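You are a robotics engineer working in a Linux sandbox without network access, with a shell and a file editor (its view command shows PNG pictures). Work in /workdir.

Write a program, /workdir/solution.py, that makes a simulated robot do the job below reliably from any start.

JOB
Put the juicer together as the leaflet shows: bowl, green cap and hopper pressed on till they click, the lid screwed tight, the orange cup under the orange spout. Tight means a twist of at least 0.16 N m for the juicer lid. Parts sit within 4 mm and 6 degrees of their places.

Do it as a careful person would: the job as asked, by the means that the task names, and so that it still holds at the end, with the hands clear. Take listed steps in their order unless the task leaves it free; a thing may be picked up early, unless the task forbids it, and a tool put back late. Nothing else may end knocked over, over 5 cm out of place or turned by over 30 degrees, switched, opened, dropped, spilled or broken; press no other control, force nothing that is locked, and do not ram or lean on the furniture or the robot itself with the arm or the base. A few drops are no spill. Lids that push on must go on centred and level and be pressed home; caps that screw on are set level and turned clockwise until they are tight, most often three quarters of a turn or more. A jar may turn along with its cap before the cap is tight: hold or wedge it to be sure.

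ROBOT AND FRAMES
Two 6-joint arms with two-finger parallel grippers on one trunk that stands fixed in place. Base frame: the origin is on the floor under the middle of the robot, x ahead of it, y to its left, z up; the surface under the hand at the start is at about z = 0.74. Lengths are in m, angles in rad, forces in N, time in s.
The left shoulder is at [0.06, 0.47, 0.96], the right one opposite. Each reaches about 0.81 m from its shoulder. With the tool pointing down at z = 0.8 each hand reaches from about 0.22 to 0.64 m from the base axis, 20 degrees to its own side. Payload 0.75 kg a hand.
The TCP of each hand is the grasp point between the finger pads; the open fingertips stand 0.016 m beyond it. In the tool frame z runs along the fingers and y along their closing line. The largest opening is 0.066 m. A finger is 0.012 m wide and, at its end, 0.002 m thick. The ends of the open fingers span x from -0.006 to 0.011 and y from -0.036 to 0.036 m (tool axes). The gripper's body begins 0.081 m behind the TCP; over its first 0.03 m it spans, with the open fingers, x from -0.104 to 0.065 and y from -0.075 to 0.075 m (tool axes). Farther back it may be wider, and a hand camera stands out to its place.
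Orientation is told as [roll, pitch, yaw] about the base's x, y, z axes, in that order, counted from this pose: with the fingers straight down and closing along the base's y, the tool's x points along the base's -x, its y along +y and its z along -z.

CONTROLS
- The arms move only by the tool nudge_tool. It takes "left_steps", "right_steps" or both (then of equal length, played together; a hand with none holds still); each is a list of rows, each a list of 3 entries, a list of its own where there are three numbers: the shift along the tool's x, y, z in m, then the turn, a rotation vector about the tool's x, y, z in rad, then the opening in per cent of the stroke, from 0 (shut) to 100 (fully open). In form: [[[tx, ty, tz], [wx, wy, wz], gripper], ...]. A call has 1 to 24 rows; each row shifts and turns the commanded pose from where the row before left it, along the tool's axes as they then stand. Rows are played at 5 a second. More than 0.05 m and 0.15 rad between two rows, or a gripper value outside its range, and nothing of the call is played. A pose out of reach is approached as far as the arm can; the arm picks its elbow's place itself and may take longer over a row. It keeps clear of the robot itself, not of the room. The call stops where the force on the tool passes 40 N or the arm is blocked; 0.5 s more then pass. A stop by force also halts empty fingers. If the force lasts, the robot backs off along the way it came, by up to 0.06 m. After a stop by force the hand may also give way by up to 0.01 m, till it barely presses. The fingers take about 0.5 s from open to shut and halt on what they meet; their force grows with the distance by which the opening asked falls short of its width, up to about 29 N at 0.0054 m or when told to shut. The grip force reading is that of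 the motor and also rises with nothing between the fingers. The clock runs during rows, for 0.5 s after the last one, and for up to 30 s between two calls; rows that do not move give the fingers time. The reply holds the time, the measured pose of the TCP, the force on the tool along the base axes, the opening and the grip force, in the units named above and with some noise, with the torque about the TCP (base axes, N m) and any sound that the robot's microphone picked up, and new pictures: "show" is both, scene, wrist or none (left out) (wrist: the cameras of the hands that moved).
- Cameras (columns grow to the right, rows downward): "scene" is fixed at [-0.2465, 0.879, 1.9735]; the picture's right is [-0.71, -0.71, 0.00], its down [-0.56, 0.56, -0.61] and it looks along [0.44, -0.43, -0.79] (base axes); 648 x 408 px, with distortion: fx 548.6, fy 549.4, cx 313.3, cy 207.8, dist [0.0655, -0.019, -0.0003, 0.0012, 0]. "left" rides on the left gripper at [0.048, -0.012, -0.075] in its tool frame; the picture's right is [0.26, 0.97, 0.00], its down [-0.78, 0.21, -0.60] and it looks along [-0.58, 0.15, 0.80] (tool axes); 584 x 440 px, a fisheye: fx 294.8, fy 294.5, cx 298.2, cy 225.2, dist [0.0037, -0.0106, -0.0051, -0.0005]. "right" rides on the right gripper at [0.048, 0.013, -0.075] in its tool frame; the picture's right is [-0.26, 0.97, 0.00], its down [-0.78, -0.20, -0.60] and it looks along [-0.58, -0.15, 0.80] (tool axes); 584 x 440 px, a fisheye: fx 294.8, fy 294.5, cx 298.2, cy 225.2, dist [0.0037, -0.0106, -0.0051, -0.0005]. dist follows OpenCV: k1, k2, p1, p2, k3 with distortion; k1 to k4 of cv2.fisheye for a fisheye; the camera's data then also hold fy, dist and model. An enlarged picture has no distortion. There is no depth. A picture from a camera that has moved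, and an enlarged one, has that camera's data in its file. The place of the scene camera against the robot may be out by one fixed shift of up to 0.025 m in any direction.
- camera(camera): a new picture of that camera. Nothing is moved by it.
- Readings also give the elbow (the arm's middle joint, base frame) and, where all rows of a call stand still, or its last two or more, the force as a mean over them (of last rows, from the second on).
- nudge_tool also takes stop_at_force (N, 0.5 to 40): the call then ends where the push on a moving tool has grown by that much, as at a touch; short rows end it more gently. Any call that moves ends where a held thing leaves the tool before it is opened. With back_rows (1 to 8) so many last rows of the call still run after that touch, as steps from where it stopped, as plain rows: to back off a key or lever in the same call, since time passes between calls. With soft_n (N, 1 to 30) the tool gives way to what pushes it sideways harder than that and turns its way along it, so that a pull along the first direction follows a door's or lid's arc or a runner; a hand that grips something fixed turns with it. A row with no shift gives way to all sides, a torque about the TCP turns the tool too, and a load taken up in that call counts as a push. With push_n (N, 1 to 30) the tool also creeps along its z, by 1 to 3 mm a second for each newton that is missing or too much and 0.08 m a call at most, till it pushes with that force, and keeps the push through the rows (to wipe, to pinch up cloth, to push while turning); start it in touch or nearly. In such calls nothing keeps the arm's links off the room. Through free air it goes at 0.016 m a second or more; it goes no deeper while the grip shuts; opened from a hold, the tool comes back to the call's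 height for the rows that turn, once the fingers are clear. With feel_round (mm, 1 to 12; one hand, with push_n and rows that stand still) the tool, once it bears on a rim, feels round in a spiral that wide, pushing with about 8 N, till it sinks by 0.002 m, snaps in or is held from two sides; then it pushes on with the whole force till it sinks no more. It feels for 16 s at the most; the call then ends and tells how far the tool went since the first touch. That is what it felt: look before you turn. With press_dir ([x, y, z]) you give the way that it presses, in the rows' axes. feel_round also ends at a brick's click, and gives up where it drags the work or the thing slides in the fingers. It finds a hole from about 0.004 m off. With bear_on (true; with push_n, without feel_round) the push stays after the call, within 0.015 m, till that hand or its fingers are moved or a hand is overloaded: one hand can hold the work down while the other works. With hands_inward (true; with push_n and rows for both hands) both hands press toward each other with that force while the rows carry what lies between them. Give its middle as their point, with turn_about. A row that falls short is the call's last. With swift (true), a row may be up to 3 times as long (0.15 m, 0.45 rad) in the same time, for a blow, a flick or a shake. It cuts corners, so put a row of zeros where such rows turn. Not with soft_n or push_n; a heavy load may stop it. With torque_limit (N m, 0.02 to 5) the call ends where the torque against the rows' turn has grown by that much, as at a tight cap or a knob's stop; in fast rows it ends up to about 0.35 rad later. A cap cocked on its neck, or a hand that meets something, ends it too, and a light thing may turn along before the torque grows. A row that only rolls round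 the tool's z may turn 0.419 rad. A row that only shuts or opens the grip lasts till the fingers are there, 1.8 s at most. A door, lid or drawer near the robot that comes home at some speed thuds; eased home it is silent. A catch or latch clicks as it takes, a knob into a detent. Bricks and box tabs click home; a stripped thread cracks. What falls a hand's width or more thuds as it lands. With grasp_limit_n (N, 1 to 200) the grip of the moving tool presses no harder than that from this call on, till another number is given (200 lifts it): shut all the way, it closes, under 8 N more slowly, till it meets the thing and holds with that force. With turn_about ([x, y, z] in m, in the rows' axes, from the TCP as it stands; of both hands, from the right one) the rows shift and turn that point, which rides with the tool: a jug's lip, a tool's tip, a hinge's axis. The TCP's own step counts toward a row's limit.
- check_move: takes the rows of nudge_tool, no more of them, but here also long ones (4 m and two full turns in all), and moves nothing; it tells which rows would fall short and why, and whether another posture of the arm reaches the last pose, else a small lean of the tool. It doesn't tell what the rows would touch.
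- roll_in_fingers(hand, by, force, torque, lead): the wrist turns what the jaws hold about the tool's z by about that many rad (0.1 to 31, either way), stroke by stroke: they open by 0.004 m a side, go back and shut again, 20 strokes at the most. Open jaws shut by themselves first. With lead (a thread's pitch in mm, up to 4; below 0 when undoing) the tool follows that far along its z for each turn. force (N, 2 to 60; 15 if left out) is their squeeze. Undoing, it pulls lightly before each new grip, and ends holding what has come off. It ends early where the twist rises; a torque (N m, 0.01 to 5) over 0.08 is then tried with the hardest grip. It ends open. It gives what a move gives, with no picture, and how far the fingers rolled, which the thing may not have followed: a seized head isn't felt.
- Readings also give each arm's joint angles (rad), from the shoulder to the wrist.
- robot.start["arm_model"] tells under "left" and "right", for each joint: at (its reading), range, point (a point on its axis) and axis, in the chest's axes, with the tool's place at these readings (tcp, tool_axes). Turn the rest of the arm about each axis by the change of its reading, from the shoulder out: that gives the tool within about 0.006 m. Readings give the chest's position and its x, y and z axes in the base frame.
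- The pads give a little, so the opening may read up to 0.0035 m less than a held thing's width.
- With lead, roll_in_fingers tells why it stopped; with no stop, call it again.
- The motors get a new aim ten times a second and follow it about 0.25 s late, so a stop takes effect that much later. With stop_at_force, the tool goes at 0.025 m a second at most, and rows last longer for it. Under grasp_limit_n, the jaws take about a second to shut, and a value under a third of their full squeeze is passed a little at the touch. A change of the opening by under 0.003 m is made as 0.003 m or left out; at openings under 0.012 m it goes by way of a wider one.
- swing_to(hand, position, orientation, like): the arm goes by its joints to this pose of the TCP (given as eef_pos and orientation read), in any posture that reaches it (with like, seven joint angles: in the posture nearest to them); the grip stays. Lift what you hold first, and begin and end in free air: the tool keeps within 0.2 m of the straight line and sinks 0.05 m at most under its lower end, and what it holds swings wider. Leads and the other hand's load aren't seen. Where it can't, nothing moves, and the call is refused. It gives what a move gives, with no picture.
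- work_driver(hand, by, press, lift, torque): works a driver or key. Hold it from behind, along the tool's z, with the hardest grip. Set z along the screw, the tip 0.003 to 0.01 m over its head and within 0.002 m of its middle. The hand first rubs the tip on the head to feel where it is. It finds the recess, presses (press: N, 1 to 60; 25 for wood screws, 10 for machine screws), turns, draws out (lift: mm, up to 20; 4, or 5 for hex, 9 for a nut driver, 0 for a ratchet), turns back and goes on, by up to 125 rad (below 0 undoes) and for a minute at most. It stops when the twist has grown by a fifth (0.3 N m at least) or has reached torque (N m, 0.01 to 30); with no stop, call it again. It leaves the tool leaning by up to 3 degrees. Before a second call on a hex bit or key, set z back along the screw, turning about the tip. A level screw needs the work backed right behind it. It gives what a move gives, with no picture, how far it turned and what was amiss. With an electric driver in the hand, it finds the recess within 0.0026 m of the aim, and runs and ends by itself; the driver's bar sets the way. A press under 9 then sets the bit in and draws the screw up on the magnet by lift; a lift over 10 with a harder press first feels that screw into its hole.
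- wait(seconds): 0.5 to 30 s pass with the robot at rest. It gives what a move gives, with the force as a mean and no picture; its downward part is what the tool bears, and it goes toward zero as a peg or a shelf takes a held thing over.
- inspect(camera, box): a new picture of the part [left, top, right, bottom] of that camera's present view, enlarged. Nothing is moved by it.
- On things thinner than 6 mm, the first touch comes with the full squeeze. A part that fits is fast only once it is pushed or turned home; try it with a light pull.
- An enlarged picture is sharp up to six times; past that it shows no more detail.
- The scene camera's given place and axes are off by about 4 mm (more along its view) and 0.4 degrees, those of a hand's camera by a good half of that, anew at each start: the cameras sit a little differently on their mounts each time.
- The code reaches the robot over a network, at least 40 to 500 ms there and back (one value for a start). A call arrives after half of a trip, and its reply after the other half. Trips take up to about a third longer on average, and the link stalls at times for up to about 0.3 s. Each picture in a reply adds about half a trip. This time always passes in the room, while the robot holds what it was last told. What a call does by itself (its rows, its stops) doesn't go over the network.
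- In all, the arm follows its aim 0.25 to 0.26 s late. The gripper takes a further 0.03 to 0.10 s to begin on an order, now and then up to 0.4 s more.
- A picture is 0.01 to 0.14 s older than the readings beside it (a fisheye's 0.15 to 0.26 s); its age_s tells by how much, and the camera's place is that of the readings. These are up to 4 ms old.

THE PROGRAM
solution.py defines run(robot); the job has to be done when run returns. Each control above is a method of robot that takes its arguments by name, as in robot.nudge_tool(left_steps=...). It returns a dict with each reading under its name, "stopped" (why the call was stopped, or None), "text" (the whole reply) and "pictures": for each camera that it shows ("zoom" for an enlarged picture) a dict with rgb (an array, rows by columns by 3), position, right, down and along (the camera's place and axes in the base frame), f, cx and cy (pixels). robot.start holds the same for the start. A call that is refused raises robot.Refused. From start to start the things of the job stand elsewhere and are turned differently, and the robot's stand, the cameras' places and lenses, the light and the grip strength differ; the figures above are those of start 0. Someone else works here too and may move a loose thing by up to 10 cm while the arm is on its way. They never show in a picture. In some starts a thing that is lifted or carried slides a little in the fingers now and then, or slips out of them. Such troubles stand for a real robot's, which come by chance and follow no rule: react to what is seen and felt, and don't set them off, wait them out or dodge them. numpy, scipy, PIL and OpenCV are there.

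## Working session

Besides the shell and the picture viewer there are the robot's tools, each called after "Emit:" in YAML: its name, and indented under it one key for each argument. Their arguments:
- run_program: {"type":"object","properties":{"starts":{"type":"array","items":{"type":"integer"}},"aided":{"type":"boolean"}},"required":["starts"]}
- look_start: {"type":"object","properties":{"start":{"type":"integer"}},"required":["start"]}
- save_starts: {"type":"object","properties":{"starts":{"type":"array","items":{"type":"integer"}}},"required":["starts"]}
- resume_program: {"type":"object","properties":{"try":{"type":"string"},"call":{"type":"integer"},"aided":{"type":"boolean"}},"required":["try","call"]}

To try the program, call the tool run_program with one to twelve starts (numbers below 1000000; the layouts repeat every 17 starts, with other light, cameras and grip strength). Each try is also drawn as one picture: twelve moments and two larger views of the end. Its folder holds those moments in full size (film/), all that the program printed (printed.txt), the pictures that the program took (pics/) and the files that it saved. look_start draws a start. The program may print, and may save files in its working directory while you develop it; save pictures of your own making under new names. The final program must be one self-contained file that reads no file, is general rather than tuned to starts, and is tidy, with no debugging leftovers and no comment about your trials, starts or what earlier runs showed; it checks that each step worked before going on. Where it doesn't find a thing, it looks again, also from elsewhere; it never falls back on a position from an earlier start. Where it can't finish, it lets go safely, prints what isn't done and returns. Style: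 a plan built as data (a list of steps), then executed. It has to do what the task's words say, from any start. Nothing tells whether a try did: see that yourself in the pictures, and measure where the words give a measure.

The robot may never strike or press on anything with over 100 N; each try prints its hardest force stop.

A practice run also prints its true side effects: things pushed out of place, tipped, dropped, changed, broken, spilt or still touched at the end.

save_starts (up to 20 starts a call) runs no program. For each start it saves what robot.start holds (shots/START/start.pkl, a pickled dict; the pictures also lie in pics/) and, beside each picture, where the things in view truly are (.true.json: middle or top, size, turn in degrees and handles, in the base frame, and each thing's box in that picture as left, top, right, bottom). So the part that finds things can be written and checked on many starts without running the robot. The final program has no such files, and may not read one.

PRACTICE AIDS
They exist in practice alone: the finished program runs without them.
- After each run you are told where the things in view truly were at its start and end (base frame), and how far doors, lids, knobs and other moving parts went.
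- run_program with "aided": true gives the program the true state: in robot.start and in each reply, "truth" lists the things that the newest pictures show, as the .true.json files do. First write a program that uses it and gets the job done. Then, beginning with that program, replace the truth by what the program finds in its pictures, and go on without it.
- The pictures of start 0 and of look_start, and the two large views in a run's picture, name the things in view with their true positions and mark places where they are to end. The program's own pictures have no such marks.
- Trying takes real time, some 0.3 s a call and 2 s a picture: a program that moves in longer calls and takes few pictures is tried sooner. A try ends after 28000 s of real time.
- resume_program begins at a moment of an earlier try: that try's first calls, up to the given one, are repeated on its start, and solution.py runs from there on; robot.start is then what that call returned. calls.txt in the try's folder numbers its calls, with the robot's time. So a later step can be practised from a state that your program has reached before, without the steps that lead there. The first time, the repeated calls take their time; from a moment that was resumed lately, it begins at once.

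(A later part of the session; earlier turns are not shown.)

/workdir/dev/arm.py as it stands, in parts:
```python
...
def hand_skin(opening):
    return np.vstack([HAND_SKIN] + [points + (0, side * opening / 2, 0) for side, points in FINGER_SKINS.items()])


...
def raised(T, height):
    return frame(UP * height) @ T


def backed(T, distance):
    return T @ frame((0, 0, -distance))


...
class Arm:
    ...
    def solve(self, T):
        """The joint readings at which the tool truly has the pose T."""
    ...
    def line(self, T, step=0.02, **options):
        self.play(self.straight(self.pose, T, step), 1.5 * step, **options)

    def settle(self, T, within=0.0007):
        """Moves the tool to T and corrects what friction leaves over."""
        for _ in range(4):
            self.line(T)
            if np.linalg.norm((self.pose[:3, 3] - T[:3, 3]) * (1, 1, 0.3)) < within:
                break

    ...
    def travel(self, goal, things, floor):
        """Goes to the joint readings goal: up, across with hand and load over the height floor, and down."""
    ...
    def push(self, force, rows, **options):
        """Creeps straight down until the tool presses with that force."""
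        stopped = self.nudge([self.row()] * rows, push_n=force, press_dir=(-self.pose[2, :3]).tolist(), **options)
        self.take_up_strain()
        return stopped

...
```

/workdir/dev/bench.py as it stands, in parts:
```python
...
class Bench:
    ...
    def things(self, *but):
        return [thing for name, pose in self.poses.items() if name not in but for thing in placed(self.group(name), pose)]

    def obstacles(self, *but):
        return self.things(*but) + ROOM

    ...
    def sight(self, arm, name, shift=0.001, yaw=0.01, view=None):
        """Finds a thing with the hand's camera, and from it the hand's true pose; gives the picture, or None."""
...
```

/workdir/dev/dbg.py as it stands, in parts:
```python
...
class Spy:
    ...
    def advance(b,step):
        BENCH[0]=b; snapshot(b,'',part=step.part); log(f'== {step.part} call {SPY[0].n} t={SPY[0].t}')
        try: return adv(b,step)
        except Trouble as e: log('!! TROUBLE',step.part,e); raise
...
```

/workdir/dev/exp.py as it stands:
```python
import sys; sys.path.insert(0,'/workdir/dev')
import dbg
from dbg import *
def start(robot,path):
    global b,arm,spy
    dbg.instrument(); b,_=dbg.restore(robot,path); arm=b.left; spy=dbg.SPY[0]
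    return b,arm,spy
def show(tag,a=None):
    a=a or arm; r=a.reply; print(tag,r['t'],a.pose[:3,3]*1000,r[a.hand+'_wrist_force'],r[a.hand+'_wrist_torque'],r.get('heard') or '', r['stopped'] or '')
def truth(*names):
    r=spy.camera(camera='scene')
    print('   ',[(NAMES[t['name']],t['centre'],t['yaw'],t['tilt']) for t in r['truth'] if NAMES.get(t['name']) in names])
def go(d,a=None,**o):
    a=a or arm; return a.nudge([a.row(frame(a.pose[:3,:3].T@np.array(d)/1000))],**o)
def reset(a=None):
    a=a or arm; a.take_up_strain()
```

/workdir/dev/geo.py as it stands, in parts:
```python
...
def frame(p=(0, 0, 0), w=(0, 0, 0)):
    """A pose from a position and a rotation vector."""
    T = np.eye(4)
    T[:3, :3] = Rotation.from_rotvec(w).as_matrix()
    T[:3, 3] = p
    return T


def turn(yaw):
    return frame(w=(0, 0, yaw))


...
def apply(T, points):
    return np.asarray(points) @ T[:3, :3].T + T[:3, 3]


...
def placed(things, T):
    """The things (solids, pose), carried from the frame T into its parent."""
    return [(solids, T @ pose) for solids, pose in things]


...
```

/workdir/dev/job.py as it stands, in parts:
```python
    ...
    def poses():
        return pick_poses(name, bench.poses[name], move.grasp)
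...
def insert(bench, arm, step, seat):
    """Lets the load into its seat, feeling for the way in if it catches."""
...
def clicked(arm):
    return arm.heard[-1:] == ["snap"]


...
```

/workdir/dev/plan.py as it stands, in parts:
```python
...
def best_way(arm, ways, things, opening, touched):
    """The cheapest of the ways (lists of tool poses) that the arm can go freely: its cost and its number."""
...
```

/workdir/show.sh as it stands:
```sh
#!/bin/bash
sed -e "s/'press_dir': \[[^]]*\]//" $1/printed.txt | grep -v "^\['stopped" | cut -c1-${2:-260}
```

Emit:
resume_program:
  try: "021_start3"
  call: 119
  aided: true

```text
start 3: the program crashed; ended at 200 s after 40 calls; force stops 1, the hardest at 46 N; side effects: none; picture: runs/025_start3/film.png
truly, at the start (base frame, m): juicer base middle [0.346, 0.349, 0.802], turned -4.0 degrees; juice cup middle [0.363, -0.088, 0.779], turned 126.0 degrees; pulp cup middle [0.238, -0.048, 0.779], turned 116.0 degrees; wiper frame middle [0.433, 0.764, 0.775], turned 45.0 degrees; juicer strainer middle [0.409, 0.091, 0.782], turned 107.0 degrees; juicer auger middle [0.282, 0.175, 0.787], turned -178.0 degrees; food pusher middle [0.383, 0.203, 0.786], turned 29.0 degrees; juicer bowl middle [0.255, 0.634, 0.77], turned 94.0 degrees; drip stop cap middle [0.452, 0.201, 0.751], turned -76.0 degrees; juicer lid middle [0.496, 0.551, 0.792], turned 107.0 degrees; juicer hopper middle [0.567, -0.096, 0.758], turned -133.0 degrees
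truly, at the end (base frame, m): juicer base middle [0.346, 0.349, 0.802], turned -4.0 degrees; juice cup middle [0.463, 0.34, 0.791], turned 33.0 degrees; pulp cup middle [0.228, 0.356, 0.791], turned 113.0 degrees; wiper frame middle [0.433, 0.764, 0.775], turned 45.0 degrees; juicer strainer middle [0.409, 0.091, 0.782], turned 107.0 degrees; juicer auger middle [0.282, 0.175, 0.787], turned -178.0 degrees; food pusher middle [0.383, 0.203, 0.786], turned 29.0 degrees; juicer bowl middle [0.35, 0.36, 0.865], turned -3.0 degrees; drip stop cap middle [0.452, 0.201, 0.751], turned -76.0 degrees; juicer lid middle [0.496, 0.551, 0.792], turned 107.0 degrees; juicer hopper middle [0.567, -0.096, 0.758], turned -133.0 degrees; juicer leaflet middle [0.721, 0.245, 0.873], turned -88.0 degrees
73.2 [337.1 290.5 887.2] [1.9, -2.3, -9.6] [-0.18, -0.21, -0.05]  
pull 174.0 [337.  290.5 887.5] [2.7, -2.0, -9.7] [-0.14, -0.26, -0.08]  
pull 174.8 [336.9 290.4 887.9] [3.0, -3.1, -10.5] [-0.18, -0.22, -0.04]  
pull 175.7 [336.4 290.3 889. ] [0.5, -2.1, -11.1] [-0.19, -0.25, -0.06]  
pull 176.5 [336.3 290.4 889.4] [4.5, -4.7, -11.2] [-0.2, -0.22, -0.06]  
pull 177.3 [336.  290.4 890.3] [2.6, -4.2, -12.0] [-0.21, -0.23, -0.06]  
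pull 178.2 [335.5 290.4 890.9] [3.2, -3.4, -12.6] [-0.19, -0.2, -0.07]  
pull 179.0 [335.6 290.5 891.4] [3.8, -4.1, -12.3] [-0.24, -0.23, -0.06]  
pull 179.8 [335.3 290.6 892.4] [4.3, -3.6, -13.0] [-0.25, -0.19, -0.07]  
pull 180.7 [335.1 290.7 892.9] [4.2, -4.0, -12.4] [-0.22, -0.23, -0.03]  
pull 181.5 [335.1 290.8 893.6] [4.4, -4.1, -13.5] [-0.24, -0.18, -0.06]  
pull 182.3 [334.7 291.1 894.5] [5.1, -3.5, -14.8] [-0.26, -0.17, -0.09]  
pull 183.2 [334.5 291.1 895.5] [4.0, -3.3, -15.1] [-0.22, -0.15, -0.07]  
pull 184.0 [334.6 291.3 895.9] [3.7, -3.2, -13.7] [-0.23, -0.18, -0.06]  
    [('base', [0.346, 0.349, 0.803], -4.0, 0), ('bowl', [0.35, 0.361, 0.865], -3.0, 0)]
    [('base', [0.346, 0.349, 0.802], -4.0, 0), ('bowl', [0.35, 0.36, 0.865], -3.0, 0)]
Traceback (most recent call last):
  File "solution.py", line 24, in run
    press_at(66,0,26.5,0)
    ~~~~~~~~^^^^^^^^^^^^^
  File "solution.py", line 19, in press_at
    arm.opening=opening; b.travel(arm,arm.solve(raised(tool,0.075-z*MM))); b.sight(arm,'base',0.002,0.02); arm.settle(raised(tool,0.016)); arm.line(raised(tool,0.008))
                                                                                                           ~~~~~~~~~~^^^^^^^^^^^^^^^^^^^^
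  File "/workdir/dev/arm.py", line 232, in settle
    self.line(T)
    ~~~~~~~~~^^^
  File "/workdir/dev/arm.py", line 227, in line
    self.play(self.straight(self.pose, T, step), 1.5 * step, **options)
    ~~~~~~~~~^^^^^^^^^^^^^^^^^^^^^^^^^^^^^^^^^^^^^^^^^^^^^^^^^^^^^^^^^^
  File "/workdir/dev/arm.py", line 217, in play
    raise Trouble("the %s arm was stopped: %s" % (self.hand, self.reply["stopped"]))
arm.Trouble: the left arm was stopped: stopped in row 2 (left hand): the force on the tool passed its limit at 46 N (the readings are from after the stop); the commanded pose is now the measured one
```

```bash
cd /workdir; cat > solution.py <<'E'
import sys; sys.path.insert(0,'/workdir/dev')
from exp import *
def run(robot):
    b,arm,spy=start(robot,'/workdir/runs/021_start3/s/356.pkl')
    # replay the same calls, but split the last one
    o=J.lower
    def lower(arm,tool,**k):
        show('before'); truth('bowl','hopper','lid')
        arm.push(6,N); show('push'); truth('bowl','hopper','lid')
        for i in range(4): arm.push(6,1); show('push')
        truth('bowl','hopper','lid')
        raise SystemExit
    J.lower=lower
    try: J.advance(b,PLAN[8])
    except SystemExit: pass
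N=6
E
```

```text
(no output)
```

Emit:
resume_program:
  try: "021_start3"
  call: 356
  aided: true

```text
start 3: the program ran to its end; ended at 539 s after 20 calls; force stops 0; side effects: jc hopper is still touched; picture: runs/026_start3/film.png
truly, at the start (base frame, m): juicer base middle [0.346, 0.349, 0.802], turned -4.0 degrees; juice cup middle [0.363, -0.088, 0.779], turned 126.0 degrees; pulp cup middle [0.238, -0.048, 0.779], turned 116.0 degrees; wiper frame middle [0.433, 0.764, 0.775], turned 45.0 degrees; juicer strainer middle [0.409, 0.091, 0.782], turned 107.0 degrees; juicer auger middle [0.282, 0.175, 0.787], turned -178.0 degrees; food pusher middle [0.383, 0.203, 0.786], turned 29.0 degrees; juicer bowl middle [0.255, 0.634, 0.77], turned 94.0 degrees; drip stop cap middle [0.452, 0.201, 0.751], turned -76.0 degrees; juicer lid middle [0.496, 0.551, 0.792], turned 107.0 degrees; juicer hopper middle [0.567, -0.096, 0.758], turned -133.0 degrees
truly, at the end (base frame, m): juicer base middle [0.346, 0.349, 0.802], turned -4.0 degrees; juice cup middle [0.463, 0.341, 0.791], turned 34.0 degrees; pulp cup middle [0.228, 0.356, 0.791], turned 113.0 degrees; wiper frame middle [0.346, 0.347, 0.875], turned -18.0 degrees; juicer strainer middle [0.345, 0.348, 0.883], turned 129.0 degrees; juicer auger middle [0.347, 0.348, 0.891], turned -150.0 degrees; food pusher middle [0.383, 0.203, 0.786], turned 29.0 degrees; juicer bowl middle [0.35, 0.36, 0.865], turned -3.0 degrees; drip stop cap middle [0.438, 0.343, 0.874], turned -26.0 degrees; juicer lid middle [0.346, 0.349, 0.938], turned 43.0 degrees; juicer hopper middle [0.346, 0.347, 1.007], turned 0.0 degrees
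before 533.2 [ 307.2  371.7 1026.9] [0.3, -0.2, 3.4] [0.02, 0.14, -0.08]  
    [('bowl', [0.35, 0.36, 0.865], -3.0, 0), ('lid', [0.346, 0.349, 0.938], 43.0, 0), ('hopper', [0.344, 0.346, 1.01], -1.0, 0)]
push 535.2 [ 308.9  372.1 1023.5] [-3.9, 3.9, 9.8] [0.06, 0.05, -0.03]  
    [('bowl', [0.35, 0.36, 0.865], -3.0, 0), ('lid', [0.346, 0.349, 0.938], 43.0, 0), ('hopper', [0.346, 0.347, 1.007], -1.0, 1)]
push 536.2 [ 308.9  372.1 1023.5] [-3.7, 3.8, 8.1] [0.03, -0.08, 0.05]  
push 537.1 [ 308.9  372.  1023.5] [-2.5, 3.8, 9.1] [0.05, 0.07, 0.02]  
push 537.9 [ 308.9  372.  1023.5] [-3.4, 3.7, 9.2] [0.1, 0.07, 0.0]  
push 538.7 [ 308.9  372.1 1023.5] [-2.9, 4.5, 7.1] [0.02, -0.1, 0.04]  
    [('bowl', [0.35, 0.36, 0.865], -3.0, 0), ('lid', [0.346, 0.349, 0.938], 43.0, 0), ('hopper', [0.346, 0.347, 1.007], 0.0, 1)]
```

```bash
cd /workdir/runs; for r in 016 017 018 019; do echo "#### $r"; cat ${r}_start3/solution.py | head -40 | cut -c1-220; ../show.sh ${r}_start3 170 | grep -v "^ *\[[0-9]*\] \(sight\|check\)" | tail -32; done | cut -c1-200 | tail -130
```

```text
def run(robot):
    b=dbg.restore(robot,'/workdir/runs/012_start3/state_lid_down.pkl',Bench); arm=b.left; tool=b.tool; spy=b.robot
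    def tr(tag):
        spy.camera(camera='left'); t=spy.truth['lid']; r=arm.reply
        print(tag,(arm.pose[:3,3]-tool[:3,3])*1000,'F',r['left_wrist_force'],'| lid',t['foot_top_z'],'bowl',spy.truth['bowl']['foot_top_z'],'base',spy.truth['base']['foot_top_z'])
    arm.reply=robot.start; tr('now')
    def pull(n):
        for k in range(n):
            arm.nudge([arm.row(frame((0,0,-0.002))),arm.row()]); tr('pull')
            if spy.truth['bowl']['foot_top_z'][0]>0.8375: break
    pull(12)
    arm.push(5,8); tr('down')
    arm.grip(0.066); arm.load=None; tr('open')
    P=arm.pose
    arm.line(raised(P,0.045))
    arm.grip(0.0415)
    for f in (8,15,22,28,30):
        arm.push(f,10 if f==8 else 5); tr('press')
    arm.line(raised(P,0.045)); arm.grip(0.066); arm.settle(P); arm.grip(0,grasp_limit_n=8); arm.grip(0,grasp_limit_n=200); tr('regrip')
    pull(10)
now [-0.3  2.2  0.8] F [-6.7, 5.8, 28.1] | lid [0.886, 0.991] bowl [0.835, 0.895] base [0.74, 0.865]
pull [-0.3  2.2  0.8] F [-6.5, 6.0, 22.9] | lid [0.886, 0.991] bowl [0.835, 0.895] base [0.74, 0.865]
pull [-0.4  2.1  0.9] F [-5.5, 5.7, 15.3] | lid [0.886, 0.991] bowl [0.835, 0.895] base [0.74, 0.865]
pull [-0.4  2.1  0.9] F [-6.4, 5.0, 10.6] | lid [0.886, 0.991] bowl [0.835, 0.895] base [0.74, 0.865]
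pull [-0.4  2.   1. ] F [-4.8, 4.3, 7.9] | lid [0.886, 0.991] bowl [0.835, 0.895] base [0.74, 0.865]
pull [-0.4  2.   1. ] F [-4.5, 3.8, 6.1] | lid [0.886, 0.991] bowl [0.835, 0.895] base [0.74, 0.865]
pull [-0.5  2.1  1. ] F [-1.6, 2.4, 2.2] | lid [0.886, 0.991] bowl [0.835, 0.895] base [0.74, 0.865]
pull [-1.6  2.4  1.1] F [-2.0, 1.2, -2.7] | lid [0.886, 0.991] bowl [0.835, 0.895] base [0.74, 0.865]
pull [-2.2  2.3  1.2] F [-3.6, 2.3, -5.3] | lid [0.886, 0.991] bowl [0.835, 0.895] base [0.74, 0.865]
pull [-2.7  2.6  1. ] F [-3.0, 2.7, -8.5] | lid [0.886, 0.991] bowl [0.835, 0.895] base [0.74, 0.865]
pull [-2.3  2.6  3.1] F [-2.7, 2.3, -8.5] | lid [0.888, 0.993] bowl [0.836, 0.897] base [0.74, 0.865]
pull [-2.3  2.4  4.2] F [-3.0, 2.5, -7.3] | lid [0.889, 0.994] bowl [0.838, 0.899] base [0.74, 0.865]
down [-0.8  1.7  2.3] F [0.0, 2.0, 5.6] | lid [0.887, 0.993] bowl [0.836, 0.896] base [0.74, 0.865]
open [-1.3  1.3  2.6] F [-2.7, 1.5, -1.4] | lid [0.887, 0.992] bowl [0.836, 0.896] base [0.74, 0.865]
press [-1.1 -1.1 34.1] F [2.7, -0.4, 12.8] | lid [0.887, 0.992] bowl [0.836, 0.896] base [0.74, 0.865]
press [-0.7 -1.6 33.1] F [0.4, -0.3, 17.7] | lid [0.886, 0.991] bowl [0.835, 0.895] base [0.74, 0.865]
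press [-0.7 -1.5 32.9] F [-0.9, 1.5, 26.6] | lid [0.886, 0.991] bowl [0.835, 0.895] base [0.74, 0.865]
press [-0.6 -1.5 32.7] F [-2.6, 2.3, 31.2] | lid [0.886, 0.991] bowl [0.835, 0.895] base [0.74, 0.865]
press [-0.5 -1.6 32.6] F [-1.7, 1.9, 34.4] | lid [0.886, 0.991] bowl [0.835, 0.895] base [0.74, 0.865]
   [273 t=371.0] nudge_tool {} stopped in row 3 (left hand): the force on the tool passed its limit at 57 N (the readings are from after the stop); the commanded pose is 
Traceback (most recent call last):
  File "solution.py", line 23, in run
    arm.line(raised(P,0.045)); arm.grip(0.066); arm.settle(P); arm.grip(0,grasp_limit_n=8); arm.grip(0,grasp_limit_n=200); tr('regrip')
                                                ~~~~~~~~~~^^^
  File "/workdir/dev/arm.py", line 162, in settle
    raise Trouble("the arm was stopped: " + self.reply["stopped"])
arm.Trouble: the arm was stopped: stopped in row 3 (left hand): the force on the tool passed its limit at 57 N (the readings are from after the stop); the commanded pose 
#### 018
import sys; sys.path.insert(0,'/workdir/dev')
from job import *
import dbg
from dbg import state
def run(robot):
    b=dbg.restore(robot,'/workdir/runs/012_start3/state_lid_down.pkl',Bench); arm=b.left; tool=b.tool; spy=b.robot
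    def tr(tag):
        spy.camera(camera='left'); t=spy.truth['lid']; r=arm.reply
        print(tag,(arm.pose[:3,3]-tool[:3,3])*1000,'F',r['left_wrist_force'],'| lid',t['foot_top_z'],'bowl',spy.truth['bowl']['foot_top_z'],'base',spy.truth['base']['foot_top_z'])
    arm.reply=robot.start; arm.opening=0.0415; arm.load=None; tr('now')
    def pull(n,lim=0.8375):
        for k in range(n):
            arm.nudge([arm.row(frame((0,0,-0.002))),arm.row()]); tr('pull')
            if spy.truth['bowl']['foot_top_z'][0]>lim or arm.reply['left_wrist_force'][2]<-14: break
    P=raised(arm.pose,-0.031)
    arm.line(raised(P,0.065)); arm.grip(0.066); b.sight(arm,'base')
    P[:2,3]=b.poses['base'][:2,3]
    arm.settle(raised(P,0.04)); arm.settle(P); arm.grip(0,grasp_limit_n=8); arm.grip(0,grasp_limit_n=200); tr('regrip')
    pull(14,0.845)
    for f in (6,12,20,28):
        arm.push(f,8); tr('push')
    pull(14)
now [-0.2 -1.6 32.7] F [-3.8, 1.9, 33.8] | lid [0.886, 0.991] bowl [0.835, 0.895] base [0.74, 0.865]
   [235] fit base 0.35 n=2146 d=[ 0.5 -1.   2.4] [ 0.3  0.  -0.3]
regrip [1.4 1.2 2.8] F [-1.8, 1.1, 1.8] | lid [0.886, 0.991] bowl [0.835, 0.895] base [0.74, 0.865]
pull [1.4 1.1 2.8] F [-2.9, 2.3, -2.6] | lid [0.886, 0.991] bowl [0.835, 0.895] base [0.74, 0.865]
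pull [1.2 1.2 2.9] F [-2.2, 2.3, -5.8] | lid [0.886, 0.991] bowl [0.835, 0.895] base [0.74, 0.865]
pull [0.9 1.5 4.2] F [-2.6, 2.5, -7.3] | lid [0.887, 0.993] bowl [0.836, 0.897] base [0.74, 0.865]
pull [0.7 1.6 5.4] F [-4.0, 1.7, -7.7] | lid [0.889, 0.994] bowl [0.838, 0.898] base [0.74, 0.865]
pull [0.1 1.7 6.1] F [-3.7, 2.1, -8.6] | lid [0.889, 0.995] bowl [0.838, 0.899] base [0.74, 0.865]
pull [0.4 1.8 7.2] F [-3.1, 0.9, -8.0] | lid [0.89, 0.996] bowl [0.839, 0.9] base [0.74, 0.865]
pull [-0.1  1.5  9.1] F [-2.4, 1.6, -9.5] | lid [0.892, 0.998] bowl [0.841, 0.902] base [0.74, 0.865]
pull [ 0.4  1.5 10.6] F [-3.0, 0.1, -8.6] | lid [0.893, 1.0] bowl [0.842, 0.904] base [0.74, 0.865]
pull [ 0.5  1.6 11.7] F [-1.9, 0.1, -9.8] | lid [0.894, 1.001] bowl [0.843, 0.905] base [0.74, 0.865]
pull [ 0.6  1.7 13.5] F [-1.9, 0.2, -9.0] | lid [0.896, 1.002] bowl [0.845, 0.907] base [0.74, 0.865]
pull [ 0.4  1.6 14.3] F [-1.9, 0.6, -9.3] | lid [0.897, 1.003] bowl [0.846, 0.907] base [0.74, 0.865]
push [2.7 1.  3.1] F [-0.8, 1.4, 13.9] | lid [0.886, 0.992] bowl [0.835, 0.897] base [0.74, 0.865]
push [2.6 1.  3.2] F [-2.9, 0.9, 9.0] | lid [0.886, 0.993] bowl [0.835, 0.897] base [0.74, 0.865]
push [2.4 1.1 2.4] F [-3.6, 4.9, 16.7] | lid [0.886, 0.992] bowl [0.835, 0.896] base [0.74, 0.865]
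push [2.5 1.3 1.3] F [-5.4, 5.5, 24.5] | lid [0.886, 0.991] bowl [0.835, 0.895] base [0.74, 0.865]
pull [2.5 1.3 1.2] F [-6.2, 6.1, 21.7] | lid [0.886, 0.991] bowl [0.835, 0.895] base [0.74, 0.865]
pull [2.4 1.3 1.3] F [-5.6, 5.4, 11.9] | lid [0.886, 0.991] bowl [0.835, 0.895] base [0.74, 0.865]
pull [2.3 1.3 1.3] F [-4.0, 4.1, 7.8] | lid [0.886, 0.991] bowl [0.835, 0.895] base [0.74, 0.865]
pull [2.2 1.3 1.4] F [-2.8, 1.5, 3.2] | lid [0.886, 0.991] bowl [0.835, 0.895] base [0.74, 0.865]
pull [2.  1.3 1.4] F [-0.6, 1.1, 0.5] | lid [0.886, 0.991] bowl [0.835, 0.895] base [0.74, 0.865]
pull [1.5 1.1 1.7] F [-1.3, 1.5, -2.3] | lid [0.886, 0.991] bowl [0.835, 0.895] base [0.74, 0.865]
pull [0.9 1.6 1.5] F [-1.7, 0.9, -5.9] | lid [0.886, 0.991] bowl [0.835, 0.895] base [0.74, 0.865]
pull [-0.7  2.2  2.1] F [-3.4, 1.6, -7.3] | lid [0.886, 0.992] bowl [0.835, 0.896] base [0.74, 0.865]
pull [-0.1  1.8  3.8] F [-1.3, 1.4, -6.2] | lid [0.888, 0.993] bowl [0.836, 0.898] base [0.74, 0.865]
pull [-0.5  2.   4.2] F [-3.0, 0.9, -7.0] | lid [0.888, 0.994] bowl [0.836, 0.899] base [0.74, 0.865]
pull [-1.3  2.   5.9] F [-3.2, 1.6, -7.8] | lid [0.889, 0.996] bowl [0.837, 0.9] base [0.74, 0.865]
pull [-1.3  2.1  6.6] F [-2.4, 1.1, -8.4] | lid [0.89, 0.997] bowl [0.838, 0.901] base [0.74, 0.865]
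#### 019
import sys; sys.path.insert(0,'/workdir/dev')
from job import *
import dbg
from dbg import state
def run(robot):
    b=dbg.restore(robot,'/workdir/runs/012_start3/state_lid_down.pkl',Bench); arm=b.left; tool=b.tool; spy=b.robot
    def tr(tag):
        spy.camera(camera='left'); t=spy.truth['lid']; r=arm.reply
        print(tag,(arm.pose[:3,3]-tool[:3,3])*1000,'F',r['left_mean force'],'| bowl',spy.truth['bowl']['foot_top_z'],'base',spy.truth['base']['foot_top_z'],spy.truth['base']['centre'][:2])
    arm.reply=robot.start
    for k in range(12):
        r=arm.nudge([arm.row(frame(arm.pose[1,:3]*0.001)),arm.row(),arm.row()]); tr('side')
        if r.get('heard'): break
side [0.7 1.3 1.4] F [3.93, -2.04, 3.47] | bowl [0.835, 0.895] base [0.74, 0.865] [0.335, 0.299]
side [0.7 1.4 1.3] F [4.73, -4.14, 6.19] | bowl [0.835, 0.895] base [0.74, 0.865] [0.335, 0.299]
side [0.7 1.5 1.3] F [6.24, -6.18, 7.6] | bowl [0.835, 0.895] base [0.74, 0.865] [0.335, 0.299]
side [0.7 1.5 1.3] F [7.5, -7.8, 8.75] | bowl [0.835, 0.895] base [0.74, 0.865] [0.335, 0.299]
side [0.7 1.6 1.3] F [8.66, -9.05, 8.58] | bowl [0.835, 0.895] base [0.74, 0.865] [0.335, 0.299]
side [0.5 1.8 1.3] F [8.4, -9.83, 7.73] | bowl [0.835, 0.895] base [0.74, 0.865] [0.335, 0.299]
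side [0.5 2.  1.3] F [8.41, -9.72, 8.09] | bowl [0.835, 0.895] base [0.74, 0.865] [0.335, 0.299]
side [0.7 2.4 1.6] F [6.74, -10.6, 7.87] | bowl [0.835, 0.896] base [0.74, 0.865] [0.335, 0.299]
side [0.6 2.6 1.7] F [9.14, -10.81, 7.64] | bowl [0.835, 0.896] base [0.74, 0.866] [0.335, 0.299]
side [0.5 3.1 1.7] F [8.81, -11.5, 7.57] | bowl [0.835, 0.896] base [0.74, 0.866] [0.335, 0.299]
side [0.4 3.3 1.8] F [10.95, -11.5, 7.43] | bowl [0.835, 0.896] base [0.74, 0.866] [0.335, 0.299]
side [0.7 4.  1.9] F [9.94, -11.97, 6.81] | bowl [0.835, 0.896] base [0.74, 0.866] [0.335, 0.299]
```

```bash
cd /workdir; cat > solution.py <<'E'
import sys; sys.path.insert(0,'/workdir/dev')
from exp import *
def run(robot):
    b,arm,spy=start(robot,'/workdir/runs/021_start3/s/371.pkl')
    B=lambda: b.poses['base']@b.fitted['bowl']
    arm.heard.clear()
    def press_at(spot):
        a=np.arctan2(spot[1],spot[0]); best=(np.inf,None)
        for tilt in np.radians([15,22,30,38,46]):
            tools=[frame(np.array(spot)*MM,(0,0,a))@frame(w=(0,tilt,0))@turn(r)@DOWN@frame((-0.0035,0,-0.0155)) for r in TURNS]
            ways=[[raised(B()@t,0.004),backed(raised(B()@t,0.004),0.03)] for t in tools]
            c,k=best_way(arm,ways,b.obstacles('base'),0,b.things())
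            if c<np.inf:
                room=gap(apply(ways[k][0],hand_skin(0)),placed([(SHAPES[p],s) for p,s in b.fitted.items() if p!='bowl'],b.poses['base']))
                print(spot,np.degrees(tilt),c,k,room)
                c+=max(1-room/0.006,0)*3
                if c<best[0]: best=(c,tools[k])
        if best[1] is None: return
        t=best[1]; arm.opening=0
        b.travel(arm,arm.solve(backed(raised(B()@t,0.006),0.04))); b.sight(arm,'base',0.002,0.02); arm.settle(backed(raised(B()@t,0.006),0.015)); arm.settle(raised(B()@t,0.006))
        for force, rows in ((8, 7), (15, 4), (22, 4), (28, 5), (30, 8)):
            if not clicked(arm): arm.push(force, rows); show(f'press {spot} {force}'); truth('bowl')
        arm.line(raised(B()@t,0.006)); arm.line(backed(raised(B()@t,0.006),0.04))
    for spot in ((-68,0,32.2),(0,68,43.2),(68,0,26.5)):
        if not clicked(arm): press_at(spot)
E
```

```text
(no output)
```

Emit:
resume_program:
  try: "021_start3"
  call: 371
  aided: true

```text
start 3: the program ran to its end; ended at 556 s after 12 calls; force stops 0; side effects: none; picture: runs/027_start3/film.png
truly, at the start (base frame, m): juicer base middle [0.346, 0.349, 0.802], turned -4.0 degrees; juice cup middle [0.363, -0.088, 0.779], turned 126.0 degrees; pulp cup middle [0.238, -0.048, 0.779], turned 116.0 degrees; wiper frame middle [0.433, 0.764, 0.775], turned 45.0 degrees; juicer strainer middle [0.409, 0.091, 0.782], turned 107.0 degrees; juicer auger middle [0.282, 0.175, 0.787], turned -178.0 degrees; food pusher middle [0.383, 0.203, 0.786], turned 29.0 degrees; juicer bowl middle [0.255, 0.634, 0.77], turned 94.0 degrees; drip stop cap middle [0.452, 0.201, 0.751], turned -76.0 degrees; juicer lid middle [0.496, 0.551, 0.792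], turned 107.0 degrees; juicer hopper middle [0.567, -0.096, 0.758], turned -133.0 degrees
truly, at the end (base frame, m): juicer base middle [0.346, 0.349, 0.802], turned -4.0 degrees; juice cup middle [0.463, 0.341, 0.791], turned 34.0 degrees; pulp cup middle [0.228, 0.356, 0.791], turned 113.0 degrees; wiper frame middle [0.346, 0.347, 0.875], turned -18.0 degrees; juicer strainer middle [0.345, 0.348, 0.883], turned 129.0 degrees; juicer auger middle [0.347, 0.349, 0.891], turned -150.0 degrees; food pusher middle [0.383, 0.203, 0.786], turned 29.0 degrees; juicer bowl middle [0.35, 0.36, 0.865], turned -3.0 degrees; drip stop cap middle [0.438, 0.343, 0.874], turned -26.0 degrees; juicer lid middle [0.346, 0.349, 0.938], turned 43.0 degrees; juicer hopper middle [0.347, 0.349, 0.998], turned 3.0 degrees
(-68, 0, 32.2) 14.999999999999998 0.19860879466099773 0 0.0017900440925621153
(-68, 0, 32.2) 22.0 0.006632782596368143 9 0.0020518234633460503
(-68, 0, 32.2) 29.999999999999996 0.10040499460176745 8 0.0049787736158100945
(-68, 0, 32.2) 38.0 0.20774631485021866 7 0.00855798378279744
(-68, 0, 32.2) 46.0 0.2969540211610441 6 0.0095159186082408
press (-68, 0, 32.2) 8 553.5 [265.  351.2 884.3] [-2.2, 2.1, 9.7] [0.0, -0.08, -0.08] snap 
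    [('bowl', [0.35, 0.36, 0.865], -3.0, 0)]
```

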